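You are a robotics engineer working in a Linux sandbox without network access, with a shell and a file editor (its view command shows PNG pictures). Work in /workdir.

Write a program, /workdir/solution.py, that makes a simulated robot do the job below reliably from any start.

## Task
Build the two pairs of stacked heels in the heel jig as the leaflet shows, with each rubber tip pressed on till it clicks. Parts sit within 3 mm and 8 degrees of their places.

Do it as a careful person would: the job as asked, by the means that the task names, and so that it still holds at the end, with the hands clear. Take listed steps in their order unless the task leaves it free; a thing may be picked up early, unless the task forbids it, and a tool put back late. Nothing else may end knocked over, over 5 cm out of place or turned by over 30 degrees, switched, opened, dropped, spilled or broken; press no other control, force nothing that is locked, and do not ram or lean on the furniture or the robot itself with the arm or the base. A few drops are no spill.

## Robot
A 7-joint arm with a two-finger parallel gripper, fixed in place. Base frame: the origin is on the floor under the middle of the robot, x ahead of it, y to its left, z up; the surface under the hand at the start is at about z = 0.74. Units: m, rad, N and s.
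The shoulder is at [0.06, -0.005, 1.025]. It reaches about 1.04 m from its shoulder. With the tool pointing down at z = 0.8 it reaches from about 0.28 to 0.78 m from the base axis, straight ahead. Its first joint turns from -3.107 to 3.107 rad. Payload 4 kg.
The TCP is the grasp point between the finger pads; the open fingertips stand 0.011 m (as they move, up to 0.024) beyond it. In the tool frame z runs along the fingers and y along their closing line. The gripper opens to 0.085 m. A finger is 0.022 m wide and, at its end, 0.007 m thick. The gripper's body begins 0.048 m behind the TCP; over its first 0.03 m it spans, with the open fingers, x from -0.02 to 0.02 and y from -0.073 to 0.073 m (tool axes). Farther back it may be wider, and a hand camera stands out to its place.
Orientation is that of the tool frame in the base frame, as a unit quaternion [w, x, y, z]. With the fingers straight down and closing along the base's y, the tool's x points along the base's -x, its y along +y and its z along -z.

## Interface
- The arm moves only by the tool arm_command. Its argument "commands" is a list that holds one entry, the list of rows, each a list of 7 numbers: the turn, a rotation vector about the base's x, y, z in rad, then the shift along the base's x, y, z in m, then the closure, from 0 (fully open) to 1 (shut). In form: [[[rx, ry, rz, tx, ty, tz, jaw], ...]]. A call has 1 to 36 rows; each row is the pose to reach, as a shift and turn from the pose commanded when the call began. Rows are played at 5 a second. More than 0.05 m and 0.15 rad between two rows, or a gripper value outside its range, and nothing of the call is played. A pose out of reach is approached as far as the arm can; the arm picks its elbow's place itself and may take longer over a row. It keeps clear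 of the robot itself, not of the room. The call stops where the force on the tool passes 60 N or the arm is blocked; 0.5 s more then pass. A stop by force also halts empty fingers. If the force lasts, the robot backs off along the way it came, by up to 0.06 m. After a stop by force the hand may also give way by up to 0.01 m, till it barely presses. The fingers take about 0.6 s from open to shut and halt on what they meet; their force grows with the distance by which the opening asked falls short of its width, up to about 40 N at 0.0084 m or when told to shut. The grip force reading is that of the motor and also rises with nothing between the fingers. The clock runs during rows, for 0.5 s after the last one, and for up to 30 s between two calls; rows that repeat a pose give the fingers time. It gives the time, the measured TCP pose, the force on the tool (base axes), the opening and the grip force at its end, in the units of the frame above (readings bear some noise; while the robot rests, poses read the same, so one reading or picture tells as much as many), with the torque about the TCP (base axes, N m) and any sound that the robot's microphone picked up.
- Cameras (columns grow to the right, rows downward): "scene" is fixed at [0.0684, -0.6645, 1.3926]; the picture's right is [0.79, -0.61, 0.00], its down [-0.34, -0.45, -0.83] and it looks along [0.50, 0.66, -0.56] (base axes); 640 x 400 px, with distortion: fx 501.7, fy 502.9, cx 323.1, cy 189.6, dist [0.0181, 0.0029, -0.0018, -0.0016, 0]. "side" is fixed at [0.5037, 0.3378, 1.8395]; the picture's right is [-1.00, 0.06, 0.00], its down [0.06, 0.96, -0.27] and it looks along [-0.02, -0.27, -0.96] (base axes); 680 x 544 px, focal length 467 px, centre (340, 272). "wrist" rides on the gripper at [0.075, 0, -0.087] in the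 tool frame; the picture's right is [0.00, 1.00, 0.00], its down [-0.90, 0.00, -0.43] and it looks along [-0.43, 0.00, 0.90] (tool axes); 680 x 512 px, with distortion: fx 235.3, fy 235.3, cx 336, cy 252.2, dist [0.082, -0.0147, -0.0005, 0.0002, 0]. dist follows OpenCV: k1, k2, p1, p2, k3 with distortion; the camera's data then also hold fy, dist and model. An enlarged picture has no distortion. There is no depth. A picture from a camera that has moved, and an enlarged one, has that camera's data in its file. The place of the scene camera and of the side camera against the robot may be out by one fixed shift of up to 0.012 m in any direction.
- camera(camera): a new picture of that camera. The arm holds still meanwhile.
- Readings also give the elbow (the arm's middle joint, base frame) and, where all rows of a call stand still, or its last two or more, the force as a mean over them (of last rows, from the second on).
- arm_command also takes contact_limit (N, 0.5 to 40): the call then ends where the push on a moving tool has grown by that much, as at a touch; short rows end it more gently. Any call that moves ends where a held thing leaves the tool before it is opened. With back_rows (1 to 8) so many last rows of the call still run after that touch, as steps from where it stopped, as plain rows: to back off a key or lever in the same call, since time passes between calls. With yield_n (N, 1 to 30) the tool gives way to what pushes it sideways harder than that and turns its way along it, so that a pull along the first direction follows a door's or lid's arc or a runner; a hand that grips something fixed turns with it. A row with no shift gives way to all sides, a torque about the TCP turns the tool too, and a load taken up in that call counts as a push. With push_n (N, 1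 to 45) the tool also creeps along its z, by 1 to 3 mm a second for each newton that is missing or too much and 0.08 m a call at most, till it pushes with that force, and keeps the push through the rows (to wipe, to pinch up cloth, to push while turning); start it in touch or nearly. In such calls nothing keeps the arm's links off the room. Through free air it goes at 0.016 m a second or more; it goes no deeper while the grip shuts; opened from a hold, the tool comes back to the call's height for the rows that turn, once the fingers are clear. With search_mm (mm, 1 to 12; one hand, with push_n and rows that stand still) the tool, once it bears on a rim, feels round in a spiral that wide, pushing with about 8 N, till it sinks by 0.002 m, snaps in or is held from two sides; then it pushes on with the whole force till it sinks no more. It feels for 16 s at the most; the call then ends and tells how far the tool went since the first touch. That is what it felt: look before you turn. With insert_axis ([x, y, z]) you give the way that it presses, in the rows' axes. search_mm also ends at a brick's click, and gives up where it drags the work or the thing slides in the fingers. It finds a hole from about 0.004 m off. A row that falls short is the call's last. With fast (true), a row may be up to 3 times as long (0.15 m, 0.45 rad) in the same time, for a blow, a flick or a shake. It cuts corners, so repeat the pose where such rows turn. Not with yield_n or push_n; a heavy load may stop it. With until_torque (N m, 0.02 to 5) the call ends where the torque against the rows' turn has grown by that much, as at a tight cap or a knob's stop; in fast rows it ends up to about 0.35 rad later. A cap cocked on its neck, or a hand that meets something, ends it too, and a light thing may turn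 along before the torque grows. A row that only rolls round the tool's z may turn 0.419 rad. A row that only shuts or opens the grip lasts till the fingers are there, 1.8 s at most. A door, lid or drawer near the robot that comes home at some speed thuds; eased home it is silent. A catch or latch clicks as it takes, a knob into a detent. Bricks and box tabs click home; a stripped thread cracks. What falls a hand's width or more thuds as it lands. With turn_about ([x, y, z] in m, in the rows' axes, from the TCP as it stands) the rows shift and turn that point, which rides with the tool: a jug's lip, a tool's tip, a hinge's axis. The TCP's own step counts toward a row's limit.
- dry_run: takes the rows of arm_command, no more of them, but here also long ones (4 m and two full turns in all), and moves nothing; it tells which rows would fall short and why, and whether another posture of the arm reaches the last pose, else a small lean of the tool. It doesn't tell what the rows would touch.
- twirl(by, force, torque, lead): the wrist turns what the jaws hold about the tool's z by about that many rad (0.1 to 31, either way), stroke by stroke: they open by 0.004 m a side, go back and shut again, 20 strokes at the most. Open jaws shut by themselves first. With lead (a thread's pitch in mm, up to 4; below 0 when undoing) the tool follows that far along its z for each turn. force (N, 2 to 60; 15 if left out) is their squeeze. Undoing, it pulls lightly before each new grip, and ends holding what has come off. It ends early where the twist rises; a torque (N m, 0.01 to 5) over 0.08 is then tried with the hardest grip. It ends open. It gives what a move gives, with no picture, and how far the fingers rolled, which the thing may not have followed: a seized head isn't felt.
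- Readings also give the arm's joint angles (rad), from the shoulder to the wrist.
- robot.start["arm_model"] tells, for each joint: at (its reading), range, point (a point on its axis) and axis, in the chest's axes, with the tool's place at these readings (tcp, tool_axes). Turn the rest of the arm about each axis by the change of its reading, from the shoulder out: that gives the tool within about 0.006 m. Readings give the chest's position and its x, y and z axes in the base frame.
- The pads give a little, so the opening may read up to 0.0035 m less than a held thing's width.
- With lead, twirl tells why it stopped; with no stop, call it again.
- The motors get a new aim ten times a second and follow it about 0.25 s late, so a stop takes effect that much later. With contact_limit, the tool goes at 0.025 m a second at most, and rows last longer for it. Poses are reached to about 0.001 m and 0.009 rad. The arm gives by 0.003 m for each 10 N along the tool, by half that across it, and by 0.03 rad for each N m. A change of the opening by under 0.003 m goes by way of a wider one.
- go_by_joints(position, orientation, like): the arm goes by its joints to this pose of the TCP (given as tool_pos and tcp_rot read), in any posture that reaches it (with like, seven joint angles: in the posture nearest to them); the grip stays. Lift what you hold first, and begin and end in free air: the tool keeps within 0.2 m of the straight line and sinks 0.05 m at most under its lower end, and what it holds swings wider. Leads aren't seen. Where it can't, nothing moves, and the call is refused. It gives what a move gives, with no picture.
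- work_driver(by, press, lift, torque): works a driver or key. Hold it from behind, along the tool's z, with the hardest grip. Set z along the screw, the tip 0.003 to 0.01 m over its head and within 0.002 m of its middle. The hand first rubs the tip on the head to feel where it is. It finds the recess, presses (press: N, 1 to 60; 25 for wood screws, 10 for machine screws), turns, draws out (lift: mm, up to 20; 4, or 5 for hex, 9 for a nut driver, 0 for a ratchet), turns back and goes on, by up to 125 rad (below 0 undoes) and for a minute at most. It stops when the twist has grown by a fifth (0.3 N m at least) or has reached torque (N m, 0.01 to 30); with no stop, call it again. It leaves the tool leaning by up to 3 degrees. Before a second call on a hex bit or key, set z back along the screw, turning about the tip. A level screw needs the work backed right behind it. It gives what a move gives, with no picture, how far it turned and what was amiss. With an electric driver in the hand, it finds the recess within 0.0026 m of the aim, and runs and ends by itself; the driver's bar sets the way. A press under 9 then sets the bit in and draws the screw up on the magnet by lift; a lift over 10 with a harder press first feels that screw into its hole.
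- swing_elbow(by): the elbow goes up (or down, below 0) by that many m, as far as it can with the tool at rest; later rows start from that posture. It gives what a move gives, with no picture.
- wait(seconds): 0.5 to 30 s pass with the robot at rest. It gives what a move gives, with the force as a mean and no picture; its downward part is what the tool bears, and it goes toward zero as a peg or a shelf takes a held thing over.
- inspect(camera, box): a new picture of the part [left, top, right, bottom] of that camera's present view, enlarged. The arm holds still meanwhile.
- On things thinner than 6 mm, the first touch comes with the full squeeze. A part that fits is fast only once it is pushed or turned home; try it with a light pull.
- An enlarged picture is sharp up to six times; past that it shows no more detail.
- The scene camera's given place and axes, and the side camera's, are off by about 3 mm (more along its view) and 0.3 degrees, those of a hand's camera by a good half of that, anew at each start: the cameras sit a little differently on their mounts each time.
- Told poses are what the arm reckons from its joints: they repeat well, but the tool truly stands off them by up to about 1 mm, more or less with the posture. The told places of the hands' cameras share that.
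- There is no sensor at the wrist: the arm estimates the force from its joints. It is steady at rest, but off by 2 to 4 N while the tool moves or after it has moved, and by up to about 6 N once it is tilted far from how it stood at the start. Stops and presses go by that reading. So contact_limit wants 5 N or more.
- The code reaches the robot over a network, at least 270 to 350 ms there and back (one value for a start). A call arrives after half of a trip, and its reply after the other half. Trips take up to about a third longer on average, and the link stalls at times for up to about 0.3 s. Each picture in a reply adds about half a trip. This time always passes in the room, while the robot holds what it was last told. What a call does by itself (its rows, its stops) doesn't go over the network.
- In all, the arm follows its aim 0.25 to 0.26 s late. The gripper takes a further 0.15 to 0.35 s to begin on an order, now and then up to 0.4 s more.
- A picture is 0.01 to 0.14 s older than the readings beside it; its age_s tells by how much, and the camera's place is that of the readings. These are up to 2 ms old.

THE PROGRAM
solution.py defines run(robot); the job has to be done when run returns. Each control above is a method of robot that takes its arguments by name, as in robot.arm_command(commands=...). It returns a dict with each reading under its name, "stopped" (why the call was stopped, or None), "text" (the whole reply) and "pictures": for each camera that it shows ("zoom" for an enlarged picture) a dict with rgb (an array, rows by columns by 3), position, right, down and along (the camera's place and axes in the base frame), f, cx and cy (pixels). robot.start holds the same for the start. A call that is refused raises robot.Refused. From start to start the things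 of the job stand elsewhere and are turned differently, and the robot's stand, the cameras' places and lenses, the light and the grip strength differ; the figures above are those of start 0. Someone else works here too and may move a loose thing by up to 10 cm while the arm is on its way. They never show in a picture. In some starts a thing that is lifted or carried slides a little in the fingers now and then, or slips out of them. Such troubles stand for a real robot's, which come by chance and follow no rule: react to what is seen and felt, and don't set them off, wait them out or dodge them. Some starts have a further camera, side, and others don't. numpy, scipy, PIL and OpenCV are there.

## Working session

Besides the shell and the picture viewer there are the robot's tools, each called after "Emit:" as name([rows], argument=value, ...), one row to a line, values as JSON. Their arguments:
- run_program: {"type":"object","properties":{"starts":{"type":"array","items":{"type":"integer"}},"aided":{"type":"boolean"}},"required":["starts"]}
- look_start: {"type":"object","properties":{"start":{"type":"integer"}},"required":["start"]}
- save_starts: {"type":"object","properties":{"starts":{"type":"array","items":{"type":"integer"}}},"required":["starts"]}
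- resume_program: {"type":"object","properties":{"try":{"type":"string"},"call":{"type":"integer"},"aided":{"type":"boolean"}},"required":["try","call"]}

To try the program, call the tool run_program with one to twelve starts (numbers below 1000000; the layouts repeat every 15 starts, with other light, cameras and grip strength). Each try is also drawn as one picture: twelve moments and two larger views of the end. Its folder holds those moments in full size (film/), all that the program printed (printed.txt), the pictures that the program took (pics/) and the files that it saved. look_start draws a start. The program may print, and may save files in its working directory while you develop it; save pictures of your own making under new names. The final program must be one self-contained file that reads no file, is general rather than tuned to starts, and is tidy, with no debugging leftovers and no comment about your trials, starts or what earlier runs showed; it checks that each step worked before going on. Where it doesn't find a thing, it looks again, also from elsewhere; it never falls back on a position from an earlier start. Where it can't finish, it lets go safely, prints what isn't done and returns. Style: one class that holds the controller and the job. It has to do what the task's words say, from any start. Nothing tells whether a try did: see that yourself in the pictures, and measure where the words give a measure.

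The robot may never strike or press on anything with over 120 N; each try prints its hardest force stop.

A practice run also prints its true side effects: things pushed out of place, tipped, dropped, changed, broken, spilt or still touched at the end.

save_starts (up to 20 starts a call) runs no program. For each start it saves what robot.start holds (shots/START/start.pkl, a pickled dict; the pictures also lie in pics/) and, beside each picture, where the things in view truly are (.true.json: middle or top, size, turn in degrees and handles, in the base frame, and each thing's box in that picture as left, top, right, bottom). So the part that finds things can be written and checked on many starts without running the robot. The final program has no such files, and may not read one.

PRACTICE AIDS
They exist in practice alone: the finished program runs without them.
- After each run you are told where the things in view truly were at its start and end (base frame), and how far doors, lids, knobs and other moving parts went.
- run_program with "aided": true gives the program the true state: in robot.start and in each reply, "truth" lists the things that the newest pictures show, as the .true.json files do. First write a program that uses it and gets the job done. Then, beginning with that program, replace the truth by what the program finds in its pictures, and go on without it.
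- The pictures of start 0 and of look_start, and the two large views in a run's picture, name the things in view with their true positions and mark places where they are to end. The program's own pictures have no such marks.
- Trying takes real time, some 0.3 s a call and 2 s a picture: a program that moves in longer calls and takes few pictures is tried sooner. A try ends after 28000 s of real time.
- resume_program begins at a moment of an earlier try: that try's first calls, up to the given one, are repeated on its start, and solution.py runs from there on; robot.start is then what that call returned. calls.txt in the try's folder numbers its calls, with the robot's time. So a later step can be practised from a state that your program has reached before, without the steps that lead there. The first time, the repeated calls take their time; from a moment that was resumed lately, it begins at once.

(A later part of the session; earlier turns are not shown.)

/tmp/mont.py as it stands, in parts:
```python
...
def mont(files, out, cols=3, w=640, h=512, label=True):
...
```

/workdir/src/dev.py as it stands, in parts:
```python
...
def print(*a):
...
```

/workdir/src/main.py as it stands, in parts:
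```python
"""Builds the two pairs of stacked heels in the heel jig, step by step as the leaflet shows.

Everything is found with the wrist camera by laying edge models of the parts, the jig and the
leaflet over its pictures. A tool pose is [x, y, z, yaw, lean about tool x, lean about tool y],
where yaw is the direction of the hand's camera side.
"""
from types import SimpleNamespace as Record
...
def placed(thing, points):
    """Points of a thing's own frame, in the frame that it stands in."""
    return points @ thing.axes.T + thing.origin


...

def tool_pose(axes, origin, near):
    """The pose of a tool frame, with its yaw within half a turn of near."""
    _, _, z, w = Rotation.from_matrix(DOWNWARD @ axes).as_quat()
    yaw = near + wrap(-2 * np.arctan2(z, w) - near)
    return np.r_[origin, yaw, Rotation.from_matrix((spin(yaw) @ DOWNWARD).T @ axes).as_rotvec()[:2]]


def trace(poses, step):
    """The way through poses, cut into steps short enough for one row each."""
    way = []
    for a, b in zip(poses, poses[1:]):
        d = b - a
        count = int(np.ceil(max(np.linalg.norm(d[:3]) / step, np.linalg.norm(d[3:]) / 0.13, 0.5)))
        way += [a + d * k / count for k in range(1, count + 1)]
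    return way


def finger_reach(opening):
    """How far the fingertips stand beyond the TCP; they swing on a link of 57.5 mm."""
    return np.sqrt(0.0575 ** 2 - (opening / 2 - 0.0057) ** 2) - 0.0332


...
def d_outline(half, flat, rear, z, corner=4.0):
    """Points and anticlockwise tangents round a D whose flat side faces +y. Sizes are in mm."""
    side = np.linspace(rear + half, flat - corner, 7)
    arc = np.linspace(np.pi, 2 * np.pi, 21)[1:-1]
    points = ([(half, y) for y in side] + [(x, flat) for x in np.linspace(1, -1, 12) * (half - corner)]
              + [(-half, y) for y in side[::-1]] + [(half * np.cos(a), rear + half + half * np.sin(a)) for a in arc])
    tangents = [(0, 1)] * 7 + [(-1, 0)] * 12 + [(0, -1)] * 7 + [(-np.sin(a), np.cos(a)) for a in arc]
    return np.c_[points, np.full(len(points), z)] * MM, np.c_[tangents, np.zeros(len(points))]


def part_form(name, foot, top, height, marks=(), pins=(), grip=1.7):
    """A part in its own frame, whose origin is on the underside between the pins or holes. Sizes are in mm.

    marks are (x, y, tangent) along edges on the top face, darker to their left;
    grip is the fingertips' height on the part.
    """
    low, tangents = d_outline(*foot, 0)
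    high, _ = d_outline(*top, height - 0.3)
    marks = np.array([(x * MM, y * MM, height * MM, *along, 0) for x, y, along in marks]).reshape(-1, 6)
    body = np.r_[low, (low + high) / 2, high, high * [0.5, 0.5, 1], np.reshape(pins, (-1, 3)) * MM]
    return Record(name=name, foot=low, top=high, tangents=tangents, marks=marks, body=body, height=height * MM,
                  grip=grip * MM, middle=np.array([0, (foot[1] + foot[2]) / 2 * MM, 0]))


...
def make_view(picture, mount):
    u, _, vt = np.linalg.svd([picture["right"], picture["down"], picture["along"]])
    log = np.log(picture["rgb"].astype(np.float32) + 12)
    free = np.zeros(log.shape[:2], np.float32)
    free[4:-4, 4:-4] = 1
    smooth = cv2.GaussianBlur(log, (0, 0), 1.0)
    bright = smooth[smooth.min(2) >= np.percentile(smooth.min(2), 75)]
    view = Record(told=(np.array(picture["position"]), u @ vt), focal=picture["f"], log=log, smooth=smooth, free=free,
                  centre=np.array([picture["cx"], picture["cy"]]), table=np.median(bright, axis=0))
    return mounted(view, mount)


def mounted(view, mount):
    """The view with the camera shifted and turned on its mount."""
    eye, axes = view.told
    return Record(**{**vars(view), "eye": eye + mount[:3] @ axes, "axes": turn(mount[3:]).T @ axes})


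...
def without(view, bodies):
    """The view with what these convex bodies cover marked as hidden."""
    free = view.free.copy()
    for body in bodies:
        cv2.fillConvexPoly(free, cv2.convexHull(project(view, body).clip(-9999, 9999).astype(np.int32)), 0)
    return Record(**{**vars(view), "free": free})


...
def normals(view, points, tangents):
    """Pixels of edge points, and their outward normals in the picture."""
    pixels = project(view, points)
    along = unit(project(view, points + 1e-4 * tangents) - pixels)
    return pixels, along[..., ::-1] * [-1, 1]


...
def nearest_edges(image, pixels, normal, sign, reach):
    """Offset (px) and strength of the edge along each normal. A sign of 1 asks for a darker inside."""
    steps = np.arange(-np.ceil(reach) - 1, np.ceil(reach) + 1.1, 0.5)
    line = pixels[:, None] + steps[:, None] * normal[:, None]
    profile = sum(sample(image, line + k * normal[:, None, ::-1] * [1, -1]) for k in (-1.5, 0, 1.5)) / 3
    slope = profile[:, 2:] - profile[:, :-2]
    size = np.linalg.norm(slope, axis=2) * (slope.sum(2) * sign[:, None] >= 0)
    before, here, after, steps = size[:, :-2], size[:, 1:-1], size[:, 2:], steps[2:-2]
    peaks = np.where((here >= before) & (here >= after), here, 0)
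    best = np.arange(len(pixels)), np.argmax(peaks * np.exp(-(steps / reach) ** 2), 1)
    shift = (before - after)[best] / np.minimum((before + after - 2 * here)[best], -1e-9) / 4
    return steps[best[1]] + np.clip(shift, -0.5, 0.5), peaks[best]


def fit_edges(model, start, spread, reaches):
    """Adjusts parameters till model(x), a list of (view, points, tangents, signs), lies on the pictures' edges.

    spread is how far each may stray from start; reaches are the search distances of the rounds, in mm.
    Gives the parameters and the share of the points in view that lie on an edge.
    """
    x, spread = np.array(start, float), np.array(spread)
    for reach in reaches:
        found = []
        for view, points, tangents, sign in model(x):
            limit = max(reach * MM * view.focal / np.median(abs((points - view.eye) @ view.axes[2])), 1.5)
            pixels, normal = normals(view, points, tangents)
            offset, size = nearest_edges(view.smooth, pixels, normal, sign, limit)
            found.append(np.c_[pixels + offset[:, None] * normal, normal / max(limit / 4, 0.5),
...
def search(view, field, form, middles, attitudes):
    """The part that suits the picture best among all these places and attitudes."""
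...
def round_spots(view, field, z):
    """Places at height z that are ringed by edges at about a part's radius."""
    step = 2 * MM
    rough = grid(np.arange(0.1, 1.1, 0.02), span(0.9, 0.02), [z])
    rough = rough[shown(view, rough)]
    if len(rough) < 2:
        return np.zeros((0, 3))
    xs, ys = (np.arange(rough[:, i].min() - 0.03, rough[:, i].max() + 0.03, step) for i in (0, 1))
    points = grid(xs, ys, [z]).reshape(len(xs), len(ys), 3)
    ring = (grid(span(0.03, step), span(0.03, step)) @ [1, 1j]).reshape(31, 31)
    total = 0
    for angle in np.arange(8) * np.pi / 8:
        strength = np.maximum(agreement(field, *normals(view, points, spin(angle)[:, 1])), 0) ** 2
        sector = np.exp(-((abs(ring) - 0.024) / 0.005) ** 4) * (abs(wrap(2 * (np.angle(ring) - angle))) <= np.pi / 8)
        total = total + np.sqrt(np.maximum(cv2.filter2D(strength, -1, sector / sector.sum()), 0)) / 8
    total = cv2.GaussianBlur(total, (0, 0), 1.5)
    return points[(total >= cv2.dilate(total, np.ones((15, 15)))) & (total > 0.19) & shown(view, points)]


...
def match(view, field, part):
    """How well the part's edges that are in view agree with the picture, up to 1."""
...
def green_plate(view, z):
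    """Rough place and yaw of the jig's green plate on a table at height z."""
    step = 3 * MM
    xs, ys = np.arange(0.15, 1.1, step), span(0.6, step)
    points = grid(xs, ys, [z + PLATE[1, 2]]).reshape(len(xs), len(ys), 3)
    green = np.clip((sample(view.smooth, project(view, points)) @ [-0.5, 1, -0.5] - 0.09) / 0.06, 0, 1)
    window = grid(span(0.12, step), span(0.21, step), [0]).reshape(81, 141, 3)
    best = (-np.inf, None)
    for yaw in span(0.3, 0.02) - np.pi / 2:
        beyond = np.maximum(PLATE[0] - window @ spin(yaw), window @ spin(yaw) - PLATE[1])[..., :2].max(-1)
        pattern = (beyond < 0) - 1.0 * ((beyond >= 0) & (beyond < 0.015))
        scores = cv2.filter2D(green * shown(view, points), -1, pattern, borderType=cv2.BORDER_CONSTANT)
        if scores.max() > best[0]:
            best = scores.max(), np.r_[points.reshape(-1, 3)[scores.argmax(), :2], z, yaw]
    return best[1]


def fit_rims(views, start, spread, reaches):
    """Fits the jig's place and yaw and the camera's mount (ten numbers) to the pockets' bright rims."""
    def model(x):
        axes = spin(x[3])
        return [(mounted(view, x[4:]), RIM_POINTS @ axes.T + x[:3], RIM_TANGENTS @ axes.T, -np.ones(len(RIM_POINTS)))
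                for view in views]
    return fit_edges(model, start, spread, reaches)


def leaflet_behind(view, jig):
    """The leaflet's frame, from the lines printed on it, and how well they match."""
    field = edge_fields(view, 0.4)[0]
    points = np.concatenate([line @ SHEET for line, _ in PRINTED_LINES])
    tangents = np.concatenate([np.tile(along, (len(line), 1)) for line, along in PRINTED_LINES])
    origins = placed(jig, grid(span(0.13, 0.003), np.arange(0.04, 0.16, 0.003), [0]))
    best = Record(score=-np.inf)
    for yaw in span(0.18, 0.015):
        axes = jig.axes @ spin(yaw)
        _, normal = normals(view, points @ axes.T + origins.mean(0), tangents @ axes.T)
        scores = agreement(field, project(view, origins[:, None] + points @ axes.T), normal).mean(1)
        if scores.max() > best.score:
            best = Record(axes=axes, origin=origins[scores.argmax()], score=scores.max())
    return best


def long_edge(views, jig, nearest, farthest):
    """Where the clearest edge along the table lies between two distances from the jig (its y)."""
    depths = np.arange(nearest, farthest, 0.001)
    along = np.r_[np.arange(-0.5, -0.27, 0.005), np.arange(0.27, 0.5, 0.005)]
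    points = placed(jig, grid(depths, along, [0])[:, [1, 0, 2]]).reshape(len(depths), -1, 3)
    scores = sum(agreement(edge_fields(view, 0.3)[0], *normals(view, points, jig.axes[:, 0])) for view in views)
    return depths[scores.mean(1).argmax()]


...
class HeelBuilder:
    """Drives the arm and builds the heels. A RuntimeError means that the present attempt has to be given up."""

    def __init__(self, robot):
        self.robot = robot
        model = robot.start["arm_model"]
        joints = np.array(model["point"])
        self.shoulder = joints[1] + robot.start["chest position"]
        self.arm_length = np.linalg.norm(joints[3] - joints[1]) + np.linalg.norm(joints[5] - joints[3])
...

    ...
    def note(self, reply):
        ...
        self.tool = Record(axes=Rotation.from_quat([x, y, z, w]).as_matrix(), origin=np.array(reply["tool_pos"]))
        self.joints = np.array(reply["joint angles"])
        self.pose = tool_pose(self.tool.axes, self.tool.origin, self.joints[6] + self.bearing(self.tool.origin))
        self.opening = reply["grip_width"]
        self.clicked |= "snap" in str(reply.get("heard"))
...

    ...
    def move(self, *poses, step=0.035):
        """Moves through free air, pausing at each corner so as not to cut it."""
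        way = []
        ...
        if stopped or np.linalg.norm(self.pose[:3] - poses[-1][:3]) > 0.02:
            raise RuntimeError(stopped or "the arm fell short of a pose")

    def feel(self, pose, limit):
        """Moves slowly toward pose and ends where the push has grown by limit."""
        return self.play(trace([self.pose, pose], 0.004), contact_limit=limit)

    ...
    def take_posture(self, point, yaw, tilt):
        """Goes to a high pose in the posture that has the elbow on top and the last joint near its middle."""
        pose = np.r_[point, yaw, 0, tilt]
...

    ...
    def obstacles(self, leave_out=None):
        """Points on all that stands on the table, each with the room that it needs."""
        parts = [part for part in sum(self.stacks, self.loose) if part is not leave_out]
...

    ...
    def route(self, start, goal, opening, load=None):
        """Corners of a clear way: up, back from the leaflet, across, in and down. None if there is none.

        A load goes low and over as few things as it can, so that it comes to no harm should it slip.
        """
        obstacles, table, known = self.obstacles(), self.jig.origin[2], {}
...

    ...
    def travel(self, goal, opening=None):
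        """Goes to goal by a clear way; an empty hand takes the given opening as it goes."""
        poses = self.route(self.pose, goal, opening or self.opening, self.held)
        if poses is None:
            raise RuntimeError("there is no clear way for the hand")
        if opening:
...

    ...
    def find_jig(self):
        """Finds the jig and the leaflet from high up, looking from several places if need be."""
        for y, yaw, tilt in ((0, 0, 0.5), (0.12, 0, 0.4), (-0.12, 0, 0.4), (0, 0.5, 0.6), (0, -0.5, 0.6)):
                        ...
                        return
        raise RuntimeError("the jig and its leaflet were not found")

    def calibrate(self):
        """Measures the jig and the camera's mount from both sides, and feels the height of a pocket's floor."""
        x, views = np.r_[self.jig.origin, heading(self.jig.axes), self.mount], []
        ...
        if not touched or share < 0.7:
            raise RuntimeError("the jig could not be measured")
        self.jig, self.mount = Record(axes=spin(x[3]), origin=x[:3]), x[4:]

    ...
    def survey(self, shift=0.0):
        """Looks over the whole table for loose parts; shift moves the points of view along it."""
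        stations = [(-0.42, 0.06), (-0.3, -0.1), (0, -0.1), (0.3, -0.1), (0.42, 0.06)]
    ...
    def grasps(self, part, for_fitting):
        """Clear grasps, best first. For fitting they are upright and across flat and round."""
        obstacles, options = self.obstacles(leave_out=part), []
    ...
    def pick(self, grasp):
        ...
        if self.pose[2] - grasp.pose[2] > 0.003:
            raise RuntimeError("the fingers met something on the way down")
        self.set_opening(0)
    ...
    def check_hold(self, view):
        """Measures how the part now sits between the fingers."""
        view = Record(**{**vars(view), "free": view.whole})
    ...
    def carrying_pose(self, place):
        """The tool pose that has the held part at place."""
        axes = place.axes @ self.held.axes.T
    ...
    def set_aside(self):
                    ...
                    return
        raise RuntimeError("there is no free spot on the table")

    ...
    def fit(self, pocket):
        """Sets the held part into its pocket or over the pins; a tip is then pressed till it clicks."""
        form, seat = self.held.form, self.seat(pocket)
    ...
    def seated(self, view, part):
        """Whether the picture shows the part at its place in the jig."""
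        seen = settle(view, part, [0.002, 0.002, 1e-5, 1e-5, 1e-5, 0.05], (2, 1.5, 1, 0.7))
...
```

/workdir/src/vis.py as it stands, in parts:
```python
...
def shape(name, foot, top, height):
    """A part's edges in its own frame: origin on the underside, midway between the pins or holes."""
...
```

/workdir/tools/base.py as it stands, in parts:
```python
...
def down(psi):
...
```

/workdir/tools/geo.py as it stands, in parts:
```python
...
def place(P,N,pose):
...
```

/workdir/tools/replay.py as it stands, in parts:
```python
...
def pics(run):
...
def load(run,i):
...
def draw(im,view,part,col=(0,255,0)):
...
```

```bash
cd /workdir && cat > /tmp/t8.py <<'E'
import sys; sys.path.insert(0,'/workdir/tools')
from replay import *
ims=[]
for run,i in (('009_start10',34),('009_start9',45),('009_start4',0),('009_start6',28)):
    if run=='009_start4':
        im=cv2.imdecode(pics(run)[i]['pic']['rgb'],1)[...,::-1].copy(); ims.append(im); continue
    b,v,im,e=load(run,i)
    for p in b.loose: draw(im,v,p)
    ims.append(im)
    print(run,i,e['where'],[(t['name'],t['centre'],t['yaw']) for t in e['truth']][:5])
mont(ims,'/tmp/m.png',2,680,512)
E
python3 /tmp/t8.py; grep -n 'picture 2[5-9]$' runs/009_start6/log.txt;  sed -n '/^#10[3-9] /,/^#118 /p' runs/009_start6/log.txt | cut -c1-250
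```

```text
009_start10 34 ['do_one', 'g', 'pick', 'picture'] [('red heel core', [0.63, 0.136, 0.779], -91.0), ('cream heel lift', [0.782, 0.31, 0.744], -105.0), ('brown heel lift', [0.696, -0.399, 0.744], 128.0), ('red heel core', [0.63, 0.052, 0.779], -91.0), ('cream heel lift', [0.632, 0.053, 0.788], -91.0)]
009_start9 45 ['do_one', 'g', 'pick', 'picture'] [('red heel core', [0.63, 0.186, 0.779], -90.0), ('cream heel lift', [0.631, 0.186, 0.788], -90.0), ('brown heel lift', [0.566, -0.269, 0.744], -134.0), ('red heel core', [0.63, 0.102, 0.779], -90.0), ('cream heel lift', [0.632, 0.102, 0.788], -90.0)]
009_start6 28 ['g', 'recover', 'look_at', 'picture'] [('red heel core', [0.58, 0.086, 0.779], -90.0), ('cream heel lift', [0.504, 0.362, 0.744], 80.0), ('brown heel lift', [0.52, -0.44, 0.744], 139.0), ('red heel core', [0.58, 0.002, 0.779], -90.0), ('cream heel lift', [0.437, -0.38, 0.744], -119.0)]
191:#96 t=213.4 picture 25
202:#102 t=222.3 picture 26
208:#105 t=231.6 picture 27
222:#113 t=248.4 picture 28
228:#115 t=256.8 picture 29
#103 t=228.5 arm_command (23, [0.0045, 0.007, -2.7144, -0.0321, -0.2213, 0.0068, 0.2425]) {} p [0.5495, -0.2185, 0.8548] F [-0.3, 2.6, -0.8] w 0.0645 0.1 q [-0.5, 0.72, -0.12, 1.45, 0.09, 0.97, -0.78]  
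#104 t=231.6 arm_command (11, [0.0014, -0.0015, -0.9048, -0.0107, -0.0738, -0.0521, 0.2425]) {} p [0.5382, -0.292, 0.8024] F [0.2, 1.0, -1.1] w 0.0645 0.1 q [-0.49, 0.84, 0.11, 1.4, -0.1, 0.9, -1.41]  
#105 t=231.6 picture 27
>> scan rec
<< scan cpu 0.5 12
#106 t=234.0 arm_command (2, [-0.0004, 0.0045, -0.0049, -0.0009, 0.0003, -0.0243, 0.2425]) {} p [0.5373, -0.292, 0.7782] F [0.1, 1.3, 0.0] w 0.0645 0.0 q [-0.49, 0.87, 0.11, 1.42, -0.11, 0.86, -1.41]  
#107 t=235.7 arm_command (4, [0.0038, -0.0024, 0.005, 0.0, 0.0003, -0.0154, 0.2425]) {'contact_limit': 7} p [0.5374, -0.2914, 0.7622] F [-0.1, 1.9, 0.3] w 0.0645 0.0 q [-0.49, 0.9, 0.11, 1.42, -0.11, 0.82, -1.4]  
#108 t=237.8 arm_command (3, [-0.0, 0.0, 0.0, 0.0, 0.0, 0.0, 1.0]) {} p [0.5372, -0.291, 0.763] F [0.6, 1.7, 0.5] w 0.0481 22.4 q [-0.49, 0.9, 0.11, 1.42, -0.11, 0.83, -1.4]  
<< pick cpu 0.6 [orange [ 0.0006 -0.0025  0.0231] yaw 0.3 z [-0.0021  0.0034] sc 0.00 sh 0.00]
>> fit 3
#109 t=240.6 arm_command (13, [0.0, 0.0, 0.4697, 0.0445, 0.125, 0.079, 1.0]) {} p [0.5636, -0.218, 0.8553] F [-1.3, 1.7, 0.6] w 0.0 17.8 q [-0.39, 0.74, 0.05, 1.4, -0.05, 1.0, -1.33]  STOP stopped in row 10: the held thing left the tool; the commande
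PRINT Setback: stopped in row 10: the held thing left the tool; the commanded pose is now the measured one
>> recover
#110 t=241.9 arm_command (2, [0.0, 0.0, -0.0, 0.0, 0.0, 0.0, 1.0]) {} p [0.5624, -0.221, 0.855] F [-1.2, 2.0, 0.0] w 0.0 17.7 q [-0.39, 0.74, 0.05, 1.4, -0.05, 1.0, -1.33]  
#111 t=244.5 arm_command (3, [-0.0, 0.0, -0.0, 0.0, 0.0, 0.0, 0.0]) {} p [0.5624, -0.2211, 0.8551] F [-1.1, 1.9, -0.3] w 0.0853 0.0 q [-0.39, 0.74, 0.06, 1.4, -0.05, 1.0, -1.33]  
#112 t=248.4 arm_command (15, [-0.0992, -0.0539, 1.3805, -0.0595, 0.0288, 0.1308, 0.0]) {} p [0.5032, -0.1921, 0.9853] F [0.7, 2.8, -1.8] w 0.0853 0.0 q [-0.61, 0.42, -0.3, 1.56, 0.14, 1.09, -0.1]  
#113 t=248.4 picture 28
>> scan rec
<< scan cpu 2.4 12
<< recover cpu 2.6 None
>> pick grasp[[orange [ 0.5388 -0.2925  0.7399] yaw -117.0 z [ 0. -0.] sc 0.94 sh 0.94] ang 180 tilt 0 m 0.008 w 0.0485 pose [ 0.5366 -0.2914  0.7628  1.0997  0.     -0.    ]]
#114 t=256.8 arm_command (19, [-0.0357, 0.1045, 1.4912, 0.0334, -0.0993, -0.1825, 0.2425]) {} p [0.5361, -0.2917, 0.803] F [-0.7, 1.4, 1.1] w 0.064 0.1 q [-0.83, 0.91, -0.52, 1.39, 0.49, 0.97, 1.29]  
#115 t=256.8 picture 29
>> scan rec
<< scan cpu 0.5 12
#116 t=259.2 arm_command (2, [-0.0028, 0.0007, 0.0083, 0.0001, 0.0013, -0.0249, 0.2425]) {} p [0.5362, -0.29, 0.7782] F [-0.5, 0.5, -0.4] w 0.064 0.0 q [-0.81, 0.94, -0.5, 1.4, 0.51, 0.93, 1.28]  
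#117 t=260.9 arm_command (4, [-0.0003, -0.0072, 0.0011, -0.0, -0.0004, -0.0154, 0.2425]) {'contact_limit': 7} p [0.5359, -0.2907, 0.7625] F [-0.5, 2.2, -0.5] w 0.064 0.1 q [-0.83, 0.97, -0.52, 1.42, 0.55, 0.89, 1.26]  
#118 t=263.4 arm_command (3, [0.0, 0.0, -0.0, 0.0, 0.0, 0.0, 1.0]) {} p [0.5359, -0.2908, 0.763] F [-0.2, 2.5, -1.0] w 0.0483 21.9 q [-0.83, 0.97, -0.52, 1.42, 0.55, 0.89, 1.26]  
```

View /tmp/m.png

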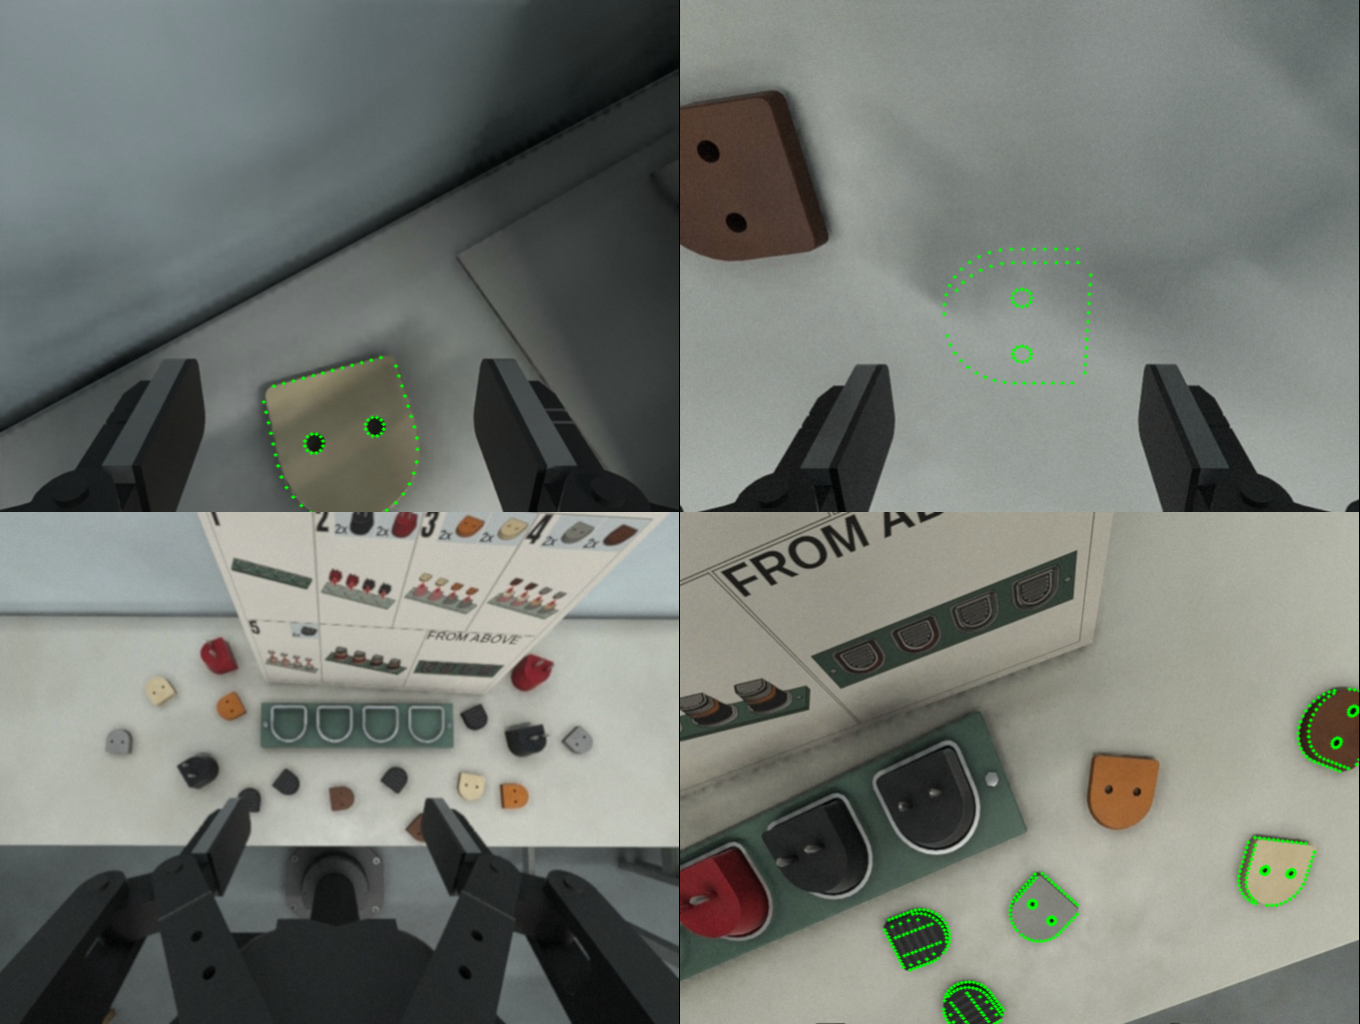

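```bash
cd /workdir && cat > tools/stats.py <<'E'
import sys,re,glob,numpy as np,collections
np.set_printoptions(precision=2,suppress=True,linewidth=200)
S=collections.defaultdict(list); H=collections.defaultdict(list); retries=[]; snaps=collections.Counter()
for f in sorted(glob.glob(f'/workdir/runs/{sys.argv[1]}_start*/log.txt')):
    n=0
    for l in open(f):
        m=re.match(r'\s+seated (\w+) (\w+) ([\d.-]+) ([\d.]+) \[(.*?)\]',l)
        if m: S[m[1]].append([float(m[3]),float(m[4]),*map(float,m[5].split()[:2]),m[2]==m[1].replace('rubber','black')])
        m=re.match(r"<< check_hold .*?\[(\w+) .* sh ([\d.]+)\]', 'in hand', '\[\w+ \[(.*?)\] yaw ([\d.-]+) z \[(.*?)\]",l)
        if m: H[m[1]].append([float(m[2]),*np.array(m[3].split(),float)*1000,(float(m[4])+90)%180-90,*np.degrees(np.array(m[5].split(),float))]); n+=1
        if l.startswith('>> fit'): n=0
        if l.startswith('<< fit') and n>1: retries.append((f.split('/')[-2],n))
        if 'HEARD' in l: snaps[(re.search(r"\{.*?\}",l)[0],l.split('HEARD')[1].split('STOP')[0].strip())]+=1
for D in (S,H):
    for k,v in D.items(): v=np.array(v); print(k,len(v),v.min(0),np.median(v,0),v.max(0))
print(retries); print(snaps)
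E
python3 tools/stats.py 009; grep -h 'rims' runs/009_start[0256]/log.txt | awk '{print $NF}' | sort -n | head -5; sed -n '/>> fit/,$p' runs/009_start8/log.txt | tail -18 | cut -c1-260
```

```text
black 22 [ 0.75  0.68 -0.34 -0.55  1.  ] [ 0.82  0.81  0.13 -0.05  1.  ] [0.85 0.91 0.68 0.92 1.  ]
red 22 [ 0.8   0.71 -0.22 -1.1   1.  ] [ 0.85  0.82  0.11 -0.29  1.  ] [0.88 0.9  0.71 0.59 1.  ]
orange 22 [ 0.61  0.72 -0.54 -0.9   1.  ] [ 0.73  0.85  0.63 -0.07  1.  ] [0.8  0.89 0.97 0.97 1.  ]
cream 21 [ 0.69  0.73 -0.48 -0.84  1.  ] [ 0.74  0.85  0.02 -0.21  1.  ] [0.79 0.89 0.75 0.93 1.  ]
brown 20 [ 0.73  0.77 -0.34 -0.67  1.  ] [ 0.77  0.86  0.21 -0.13  1.  ] [0.8  0.91 0.86 0.68 1.  ]
grey 20 [ 0.69  0.73 -0.38 -0.91  0.  ] [0.76 0.85 0.45 0.26 1.  ] [0.81 0.94 0.95 1.18 1.  ]
rubber 40 [ 0.82  0.8  -0.57 -0.49  1.  ] [ 0.89  0.91 -0.03  0.02  1.  ] [0.92 0.97 0.48 0.77 1.  ]
[]
Counter({("{'contact_limit': 9}", 'snap'): 39, ("{'contact_limit': 16}", 'snap'): 1})
0.9
0.9
0.91
0.94
0.94
#273 t=565.6 arm_command (21, [0.0, -0.0, 0.6002, 0.1163, 0.2821, 0.079, 1.0]) {} p [0.5819, -0.2164, 0.8432] F [0.8, 0.4, -1.1] w 0.0443 20.8 q [-0.35, 0.79, 0.08, 1.34, -0.06, 1.01, -1.13]  
#274 t=565.6 picture 61
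>> check_hold rec
<< check_hold cpu 0.1 ('[ [ 0.5836 -0.2161  0.8181] yaw -90.2 z [-0.0004  0.0006] sc 0.00 sh 0.85]', 'in hand', '[rubber [-0.0004 -0.0018  0.0251] yaw -0.1 z [0.0022 0.0032] sc 0.00 sh 0.00]')
   rims [0.0586 0.2664 0.     0.    ] 0.99
#275 t=567.5 arm_command (2, [0.0006, 0.0004, 0.0033, 0.0002, 0.0001, -0.0041, 1.0]) {} p [0.5821, -0.2164, 0.8388] F [0.9, 0.6, -0.1] w 0.0443 20.5 q [-0.35, 0.8, 0.08, 1.35, -0.06, 1.0, -1.13]  
#276 t=568.7 arm_command (2, [0.0034, 0.0032, 0.0033, 0.0, 0.0001, -0.0047, 1.0]) {} p [0.5824, -0.2164, 0.8348] F [0.7, 0.2, 1.2] w 0.0443 20.8 q [-0.35, 0.81, 0.08, 1.34, -0.07, 1.0, -1.12]  
#277 t=570.3 arm_command (4, [-0.0037, -0.001, -0.008, -0.0003, 0.0001, -0.0127, 1.0]) {'contact_limit': 9} p [0.5826, -0.2162, 0.827] F [-0.1, 0.5, 8.7] w 0.0443 20.5 q [-0.35, 0.82, 0.08, 1.35, -0.07, 0.98, -1.13] HEARD snap 
>> release [ [ 0.5838 -0.2162  0.802 ] yaw -90.0 z [0. 0.] sc 0.00 sh 0.00]
#278 t=572.6 arm_command (3, [0.0, -0.0, 0.0, 0.0, 0.0, 0.0, 0.2923]) {} p [0.5825, -0.2161, 0.827] F [1.5, 0.6, 0.2] w 0.0605 0.1 q [-0.35, 0.82, 0.08, 1.35, -0.07, 0.98, -1.13]  
<< release cpu 0.0 [rubber [ 0.5838 -0.2162  0.802 ] yaw -90.0 z [0. 0.] sc 0.00 sh 0.00]
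#279 t=574.0 arm_command (3, [-0.0, -0.0, -0.0, 0.0, 0.0, 0.06, 0.2923]) {} p [0.5822, -0.2164, 0.8824] F [0.7, 0.7, -0.3] w 0.0605 0.1 q [-0.34, 0.74, 0.09, 1.3, -0.07, 1.11, -1.13]  
#280 t=574.0 picture 62
   seated rubber black 0.82 0.88 [-0.378   0.4657 -0.0002] [-1.4564 -1.4429 -1.3902]
<< fit cpu 0.5 None
#281 t=578.3 arm_command (14, [-0.0794, -0.0721, 1.3993, -0.1132, 0.1381, 0.1036, 0.2923]) {} p [0.4686, -0.0779, 0.9853] F [2.2, -0.9, 1.0] w 0.0605 0.0 q [-0.39, 0.26, -0.26, 1.77, 0.08, 1.02, -0.07]  
#282 t=578.3 picture 63
END t 578.3 calls 282
```

```bash
cd /workdir && cp src/main.py src/main_v2.py && cat > /tmp/head.py <<'E'
"""Builds the two pairs of stacked heels in the heel jig, step by step as the leaflet shows.

Everything is found with the wrist camera, by laying edge models of the parts, the jig and the
leaflet over its pictures. A thing's frame is a record of axes and origin. A tool pose is
[x, y, z, yaw, lean about tool x, lean about tool y], where yaw is the direction of the camera side.
"""
from collections import Counter
from types import SimpleNamespace as Record

import cv2
import numpy as np
from scipy import ndimage
from scipy.spatial.transform import Rotation

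MM = 0.001
UP = np.array([0.0, 0.0, 1.0])
RISE = np.array([0.0, 0.0, 1.0, 0.0, 0.0, 0.0])
DOWNWARD = np.diag([1.0, -1.0, -1.0])
TABLE_HEIGHT = 0.74
FULL_OPENING = 0.0852
PICTURE_SIZE = np.array([680, 512])
MOST_SETBACKS = 12


# ---------------------------------------------------------------- geometry

def changed(record, **values):
    return Record(**{**vars(record), **values})


def turn(vector):
    return Rotation.from_rotvec(vector).as_matrix()


def spin(angle):
    return turn(np.multiply.outer(angle, UP))


def unit(v):
    return v / np.maximum(np.linalg.norm(v, axis=-1, keepdims=True), 1e-12)


def wrap(angle):
    return (angle + np.pi) % (2 * np.pi) - np.pi


def heading(axes):
    return np.arctan2(axes[1, 0], axes[0, 0])


def grid(*ranges):
    return np.stack(np.meshgrid(*ranges, indexing="ij"), -1).reshape(-1, len(ranges))


def span(half, step):
    return np.arange(-round(half / step), round(half / step) + 1) * step


def placed(thing, points):
    """Points of a thing's own frame, in the frame that it stands in."""
    return points @ thing.axes.T + thing.origin


def local(thing, points):
    return (points - thing.origin) @ thing.axes


def tool_frame(pose):
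    return Record(axes=spin(pose[3]) @ DOWNWARD @ turn([pose[4], pose[5], 0]), origin=pose[:3])


def tool_pose(axes, origin, near):
    """The pose of a tool frame, with its yaw within half a turn of near."""
    _, _, z, w = Rotation.from_matrix(DOWNWARD @ axes).as_quat()
    yaw = near + wrap(-2 * np.arctan2(z, w) - near)
    return np.r_[origin, yaw, Rotation.from_matrix((spin(yaw) @ DOWNWARD).T @ axes).as_rotvec()[:2]]


def trace(poses, step):
    """The way through poses, cut into steps short enough for one row each."""
    way = []
    for a, b in zip(poses, poses[1:]):
        d = b - a
        count = int(np.ceil(max(np.linalg.norm(d[:3]) / step, np.linalg.norm(d[3:]) / 0.13, 0.5)))
        way += [a + d * k / count for k in range(1, count + 1)]
    return way


def finger_reach(opening):
    """How far the fingertips stand beyond the TCP; they swing on a link of 57.5 mm."""
    return np.sqrt(0.0575 ** 2 - (opening / 2 - 0.0057) ** 2) - 0.0332


def hand_boxes(opening):
    """Low and high corners of boxes round the hand (tool frame). The first six are the fingers."""
    tip, h = finger_reach(opening), opening / 2
    finger = [(0.011, h, h + 0.008, tip - 0.008, tip), (0.012, h, h + 0.014, tip - 0.04, tip - 0.007),
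              (0.02, max(h - 0.02, 0), h + 0.033, tip - 0.07, tip - 0.038)]
    boxes = [((-x, s * a, low), (x, s * b, high)) for s in (-1, 1) for x, a, b, low, high in finger]
    boxes += [((-0.02, -0.072, -0.105), (0.02, 0.072, tip - 0.065)), ((-0.04, -0.045, -0.2), (0.04, 0.045, -0.065)),
              ((-0.055, -0.02, -0.14), (0, 0.02, -0.075)), ((0, -0.022, -0.13), (0.1, 0.022, -0.08)),
              ((0, -0.045, -0.2), (0.08, 0.045, -0.135)), ((-0.05, -0.05, -0.36), (0.05, 0.05, -0.2))]
    return np.sort(boxes, axis=1)


def corners(boxes):
    return np.where(grid(*[[False, True]] * 3), boxes[:, None, 1], boxes[:, None, 0])


# ---------------------------------------------------------------- the things of the job

def d_outline(half, flat, rear, z, corner=4.0):
    """Points and anticlockwise tangents round a D whose flat side faces +y. Sizes are in mm."""
    side = np.linspace(rear + half, flat - corner, 7)
    arc = np.linspace(np.pi, 2 * np.pi, 21)[1:-1]
    points = ([(half, y) for y in side] + [(x, flat) for x in np.linspace(1, -1, 12) * (half - corner)]
              + [(-half, y) for y in side[::-1]] + [(half * np.cos(a), rear + half + half * np.sin(a)) for a in arc])
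    tangents = [(0, 1)] * 7 + [(-1, 0)] * 12 + [(0, -1)] * 7 + [(-np.sin(a), np.cos(a)) for a in arc]
    return np.c_[points, np.full(len(points), z)] * MM, np.c_[tangents, np.zeros(len(points))]


def part_form(name, foot, top, height, above=(), below=(), pins=(), grip=1.7):
    """A part in its own frame, whose origin is on the underside between the pins or holes. Sizes are in mm.

    above and below are (x, y, tangent) along the marks on its two faces, darker to their left;
    grip is the fingertips' height on the part.
    """
    low, tangents = d_outline(*foot, 0)
    high, _ = d_outline(*top, height - 0.3)
    marks = np.reshape([(x * MM, y * MM, height * MM, *along, 0) for x, y, along in above]
                       + [(x * MM, -y * MM, 0, along[0], -along[1], 0) for x, y, along in below], (-1, 6))
    centre = np.array([0, (foot[1] + foot[2]) / 2, height / 2]) * MM
    return Record(name=name, foot=low, top=high, walls=np.cross(tangents, high - low), marks=marks[:, :3],
                  edges=np.r_[low, high, marks[:, :3]], tangents=np.r_[tangents, tangents, marks[:, 3:]],
                  signs=np.r_[np.zeros(2 * len(low)), np.ones(len(marks))], height=height * MM, grip=grip * MM,
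                  body=np.r_[low, (low + high) / 2, high, high * [0.5, 0.5, 1], np.reshape(pins, (-1, 3)) * MM],
                  centre=centre, inside=centre + 0.78 * (np.r_[low[::2], high[1::2]] - centre))


HOLES = [(x + 2.96 * np.cos(a), 2.96 * np.sin(a), (-np.sin(a), np.cos(a)))
         for x in (-10, 10) for a in np.arange(12) * np.pi / 6]
TREAD = ([(x, 13.7 - 7.02 * rib + 1.6 * s, (s, 0)) for rib in range(5) for s in (-1, 1) for x in (-8, 8)]
         + [(s * half, 13.7 - 7.02 * rib, (0, -s)) for rib, half in enumerate((17, 17, 17, 15)) for s in (-1, 1)])
CORE = part_form("core", (27, 24, -32), (23.5, 22, -27), 32, pins=grid([-12, 12], [-2, 2], [40, 48, 55]), grip=16)
LOWER = part_form("lift", (23.5, 22, -27), (22.26, 20.95, -25.6), 9, HOLES, HOLES)
UPPER = part_form("lift", (22.5, 21.4, -25.6), (21.4, 20.6, -23.9), 9, HOLES, HOLES)
TIP = part_form("tip", (21.5, 20.9, -24.2), (20.7, 20.3, -23), 9, TREAD, HOLES)

# The leaflet's steps, with the colours for the pockets from left to right.
STEPS = [("red", "red", "black", "black"), ("cream", "cream", "orange", "orange"),
         ("brown", "brown", "grey", "grey"), ("rubber",) * 4]
FORMS = dict(red=CORE, black=CORE, cream=LOWER, orange=LOWER, brown=UPPER, grey=UPPER, rubber=TIP)
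# Red, green and blue, as shares of the table's.
COLOURS = dict(red=(0.57, 0.24, 0.28), black=(0.27, 0.27, 0.29), cream=(0.93, 0.87, 0.75), orange=(0.87, 0.57, 0.35),
               brown=(0.46, 0.33, 0.27), grey=(0.69, 0.7, 0.71), rubber=(0.26, 0.27, 0.28))

# The jig's frame lies on the table under its middle, with y toward the leaflet.
PLATE = np.array([[-179, -44, 0], [179, 36, 12]]) * MM
POCKETS = grid(np.linspace(-1.5, 1.5, 4) * 84.2, [0], [12]) * MM
RIM, RIM_ALONG = d_outline(32.14, 29.12, -37.12, 7.2, corner=9)
RIM_POINTS, RIM_TANGENTS = (POCKETS[:, None] + RIM).reshape(-1, 3), np.tile(RIM_ALONG, (4, 1))
JIG_BODY = np.r_[RIM_POINTS, grid(np.linspace(*PLATE[:, 0], 73), np.linspace(*PLATE[:, 1], 9), [0.005, 0.012])]

# The leaflet's frame lies on the table under the middle of its lower edge. It leans back.
SHEET = np.array([[1, 0, 0], [0, np.sin(np.radians(18)), np.cos(np.radians(18))]])
SHEET_BODY = np.r_[grid(span(0.21, 0.01), np.linspace(0, 0.297, 31)) @ SHEET,
                   [p for p in grid([-0.21, 0.21], np.arange(0, 0.19, 0.01), np.arange(0, 0.29, 0.01))
                    if abs(p[1] - 0.092) < 0.092 * (1 - p[2] / 0.283)]]
PRINTED_LINES = [(grid(span(0.19, 0.01), [0.0075, 0.136, 0.265]), SHEET[0]),
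                 (grid([-0.202, -0.101, 0.202], np.arange(0.015, 0.26, 0.008)), SHEET[1]),
                 (grid([0.0, 0.101], np.arange(0.14, 0.26, 0.008)), SHEET[1]),
                 (grid([0.051], np.arange(0.015, 0.13, 0.008)), SHEET[1])]


def body(part):
    return placed(part, part.form.body)


def centre(part):
    return placed(part, part.form.centre)


def name(part):
    return f"{part.colour} {part.form.name}"


def same(a, b, distance=0.006):
    return (a.colour == b.colour and np.linalg.norm(a.origin - b.origin) < distance
            and np.linalg.norm(a.axes - b.axes) < 0.25)


def showing(form, eye):
    """Which edge points of a part show from eye (in its frame). Of two edges close together only the outer counts."""
    eye = eye[..., None, :]
    wall = (form.walls * unit(eye - form.foot)).sum(-1)
    far, near, above = wall > 0, (wall <= 0) | (wall > 2 * MM), eye[..., 2] > form.centre[2]
    return np.concatenate([np.where(above, far, near), np.where(above, near, far), above == (form.marks[:, 2] > 0)], -1)


# ---------------------------------------------------------------- pictures

def make_view(picture, mount, distance):
    """A picture with its camera and two maps of the doubled edge direction, whose length is near 1 on an edge."""
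    u, _, vt = np.linalg.svd([picture["right"], picture["down"], picture["along"]])
    log = np.log(picture["rgb"].astype(np.float32) + 12)
    free = np.zeros(log.shape[:2], np.float32)
    free[4:-4, 4:-4] = 1
    blur = max(0.6 * MM * picture["f"] / distance, 1.0)
    image = cv2.GaussianBlur(log, (0, 0), blur)
    gx, gy = (cv2.Sobel(image, cv2.CV_32F, *d, scale=np.hypot(blur, 0.8) * 0.31) for d in ((1, 0), (0, 1)))
    xx, yy, xy = (gx * gx).sum(2), (gy * gy).sum(2), (gx * gy).sum(2)
    sharp = np.dstack([xx - yy, 2 * xy]) * (free / (xx + yy + 0.022))[..., None]
    return mounted(Record(told=(np.array(picture["position"]), u @ vt), focal=picture["f"], free=free,
                          middle=np.array([picture["cx"], picture["cy"]]), scale=picture["f"] / distance,
                          image=cv2.GaussianBlur(log, (0, 0), 1.0), sharp=sharp,
                          soft=cv2.GaussianBlur(sharp, (0, 0), 1.5 * blur)), mount)


def mounted(view, mount):
    """The view with the camera shifted and turned on its mount."""
    eye, axes = view.told
    return changed(view, eye=eye + mount[:3] @ axes, axes=turn(mount[3:]).T @ axes)


def project(view, points):
    v = (points - view.eye) @ view.axes.T
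    return v[..., :2] / np.maximum(v[..., 2:], 0.005) * view.focal + view.middle


def without(view, bodies):
    """The view with what these convex bodies cover marked as hidden."""
    free = view.free.copy()
    for points in bodies:
        cv2.fillConvexPoly(free, cv2.convexHull(project(view, points).clip(-9999, 9999).astype(np.int32)), 0)
    return changed(view, free=free, sharp=view.sharp * free[..., None], soft=view.soft * free[..., None])


def sample(image, pixels):
    rows = pixels.reshape(-1, pixels.shape[-2], 2).astype(np.float32)
    return cv2.remap(image, rows, None, cv2.INTER_LINEAR).reshape(pixels.shape[:-1] + image.shape[2:])


def shown(view, points):
    return sample(view.free, project(view, points)) > 0.5


def normals(view, points, tangents):
    """Pixels of edge points, and their outward normals in the picture."""
    pixels = project(view, points)
    along = unit(project(view, points + 1e-4 * tangents) - pixels)
    return pixels, along[..., ::-1] * [-1, 1]


def agreement(edges, pixels, normal):
    values = sample(edges, pixels)
    return values[..., 0] * (normal[..., 0] ** 2 - normal[..., 1] ** 2) + values[..., 1] * 2 * normal.prod(-1)


def nearest_edges(image, pixels, normal, sign, reach):
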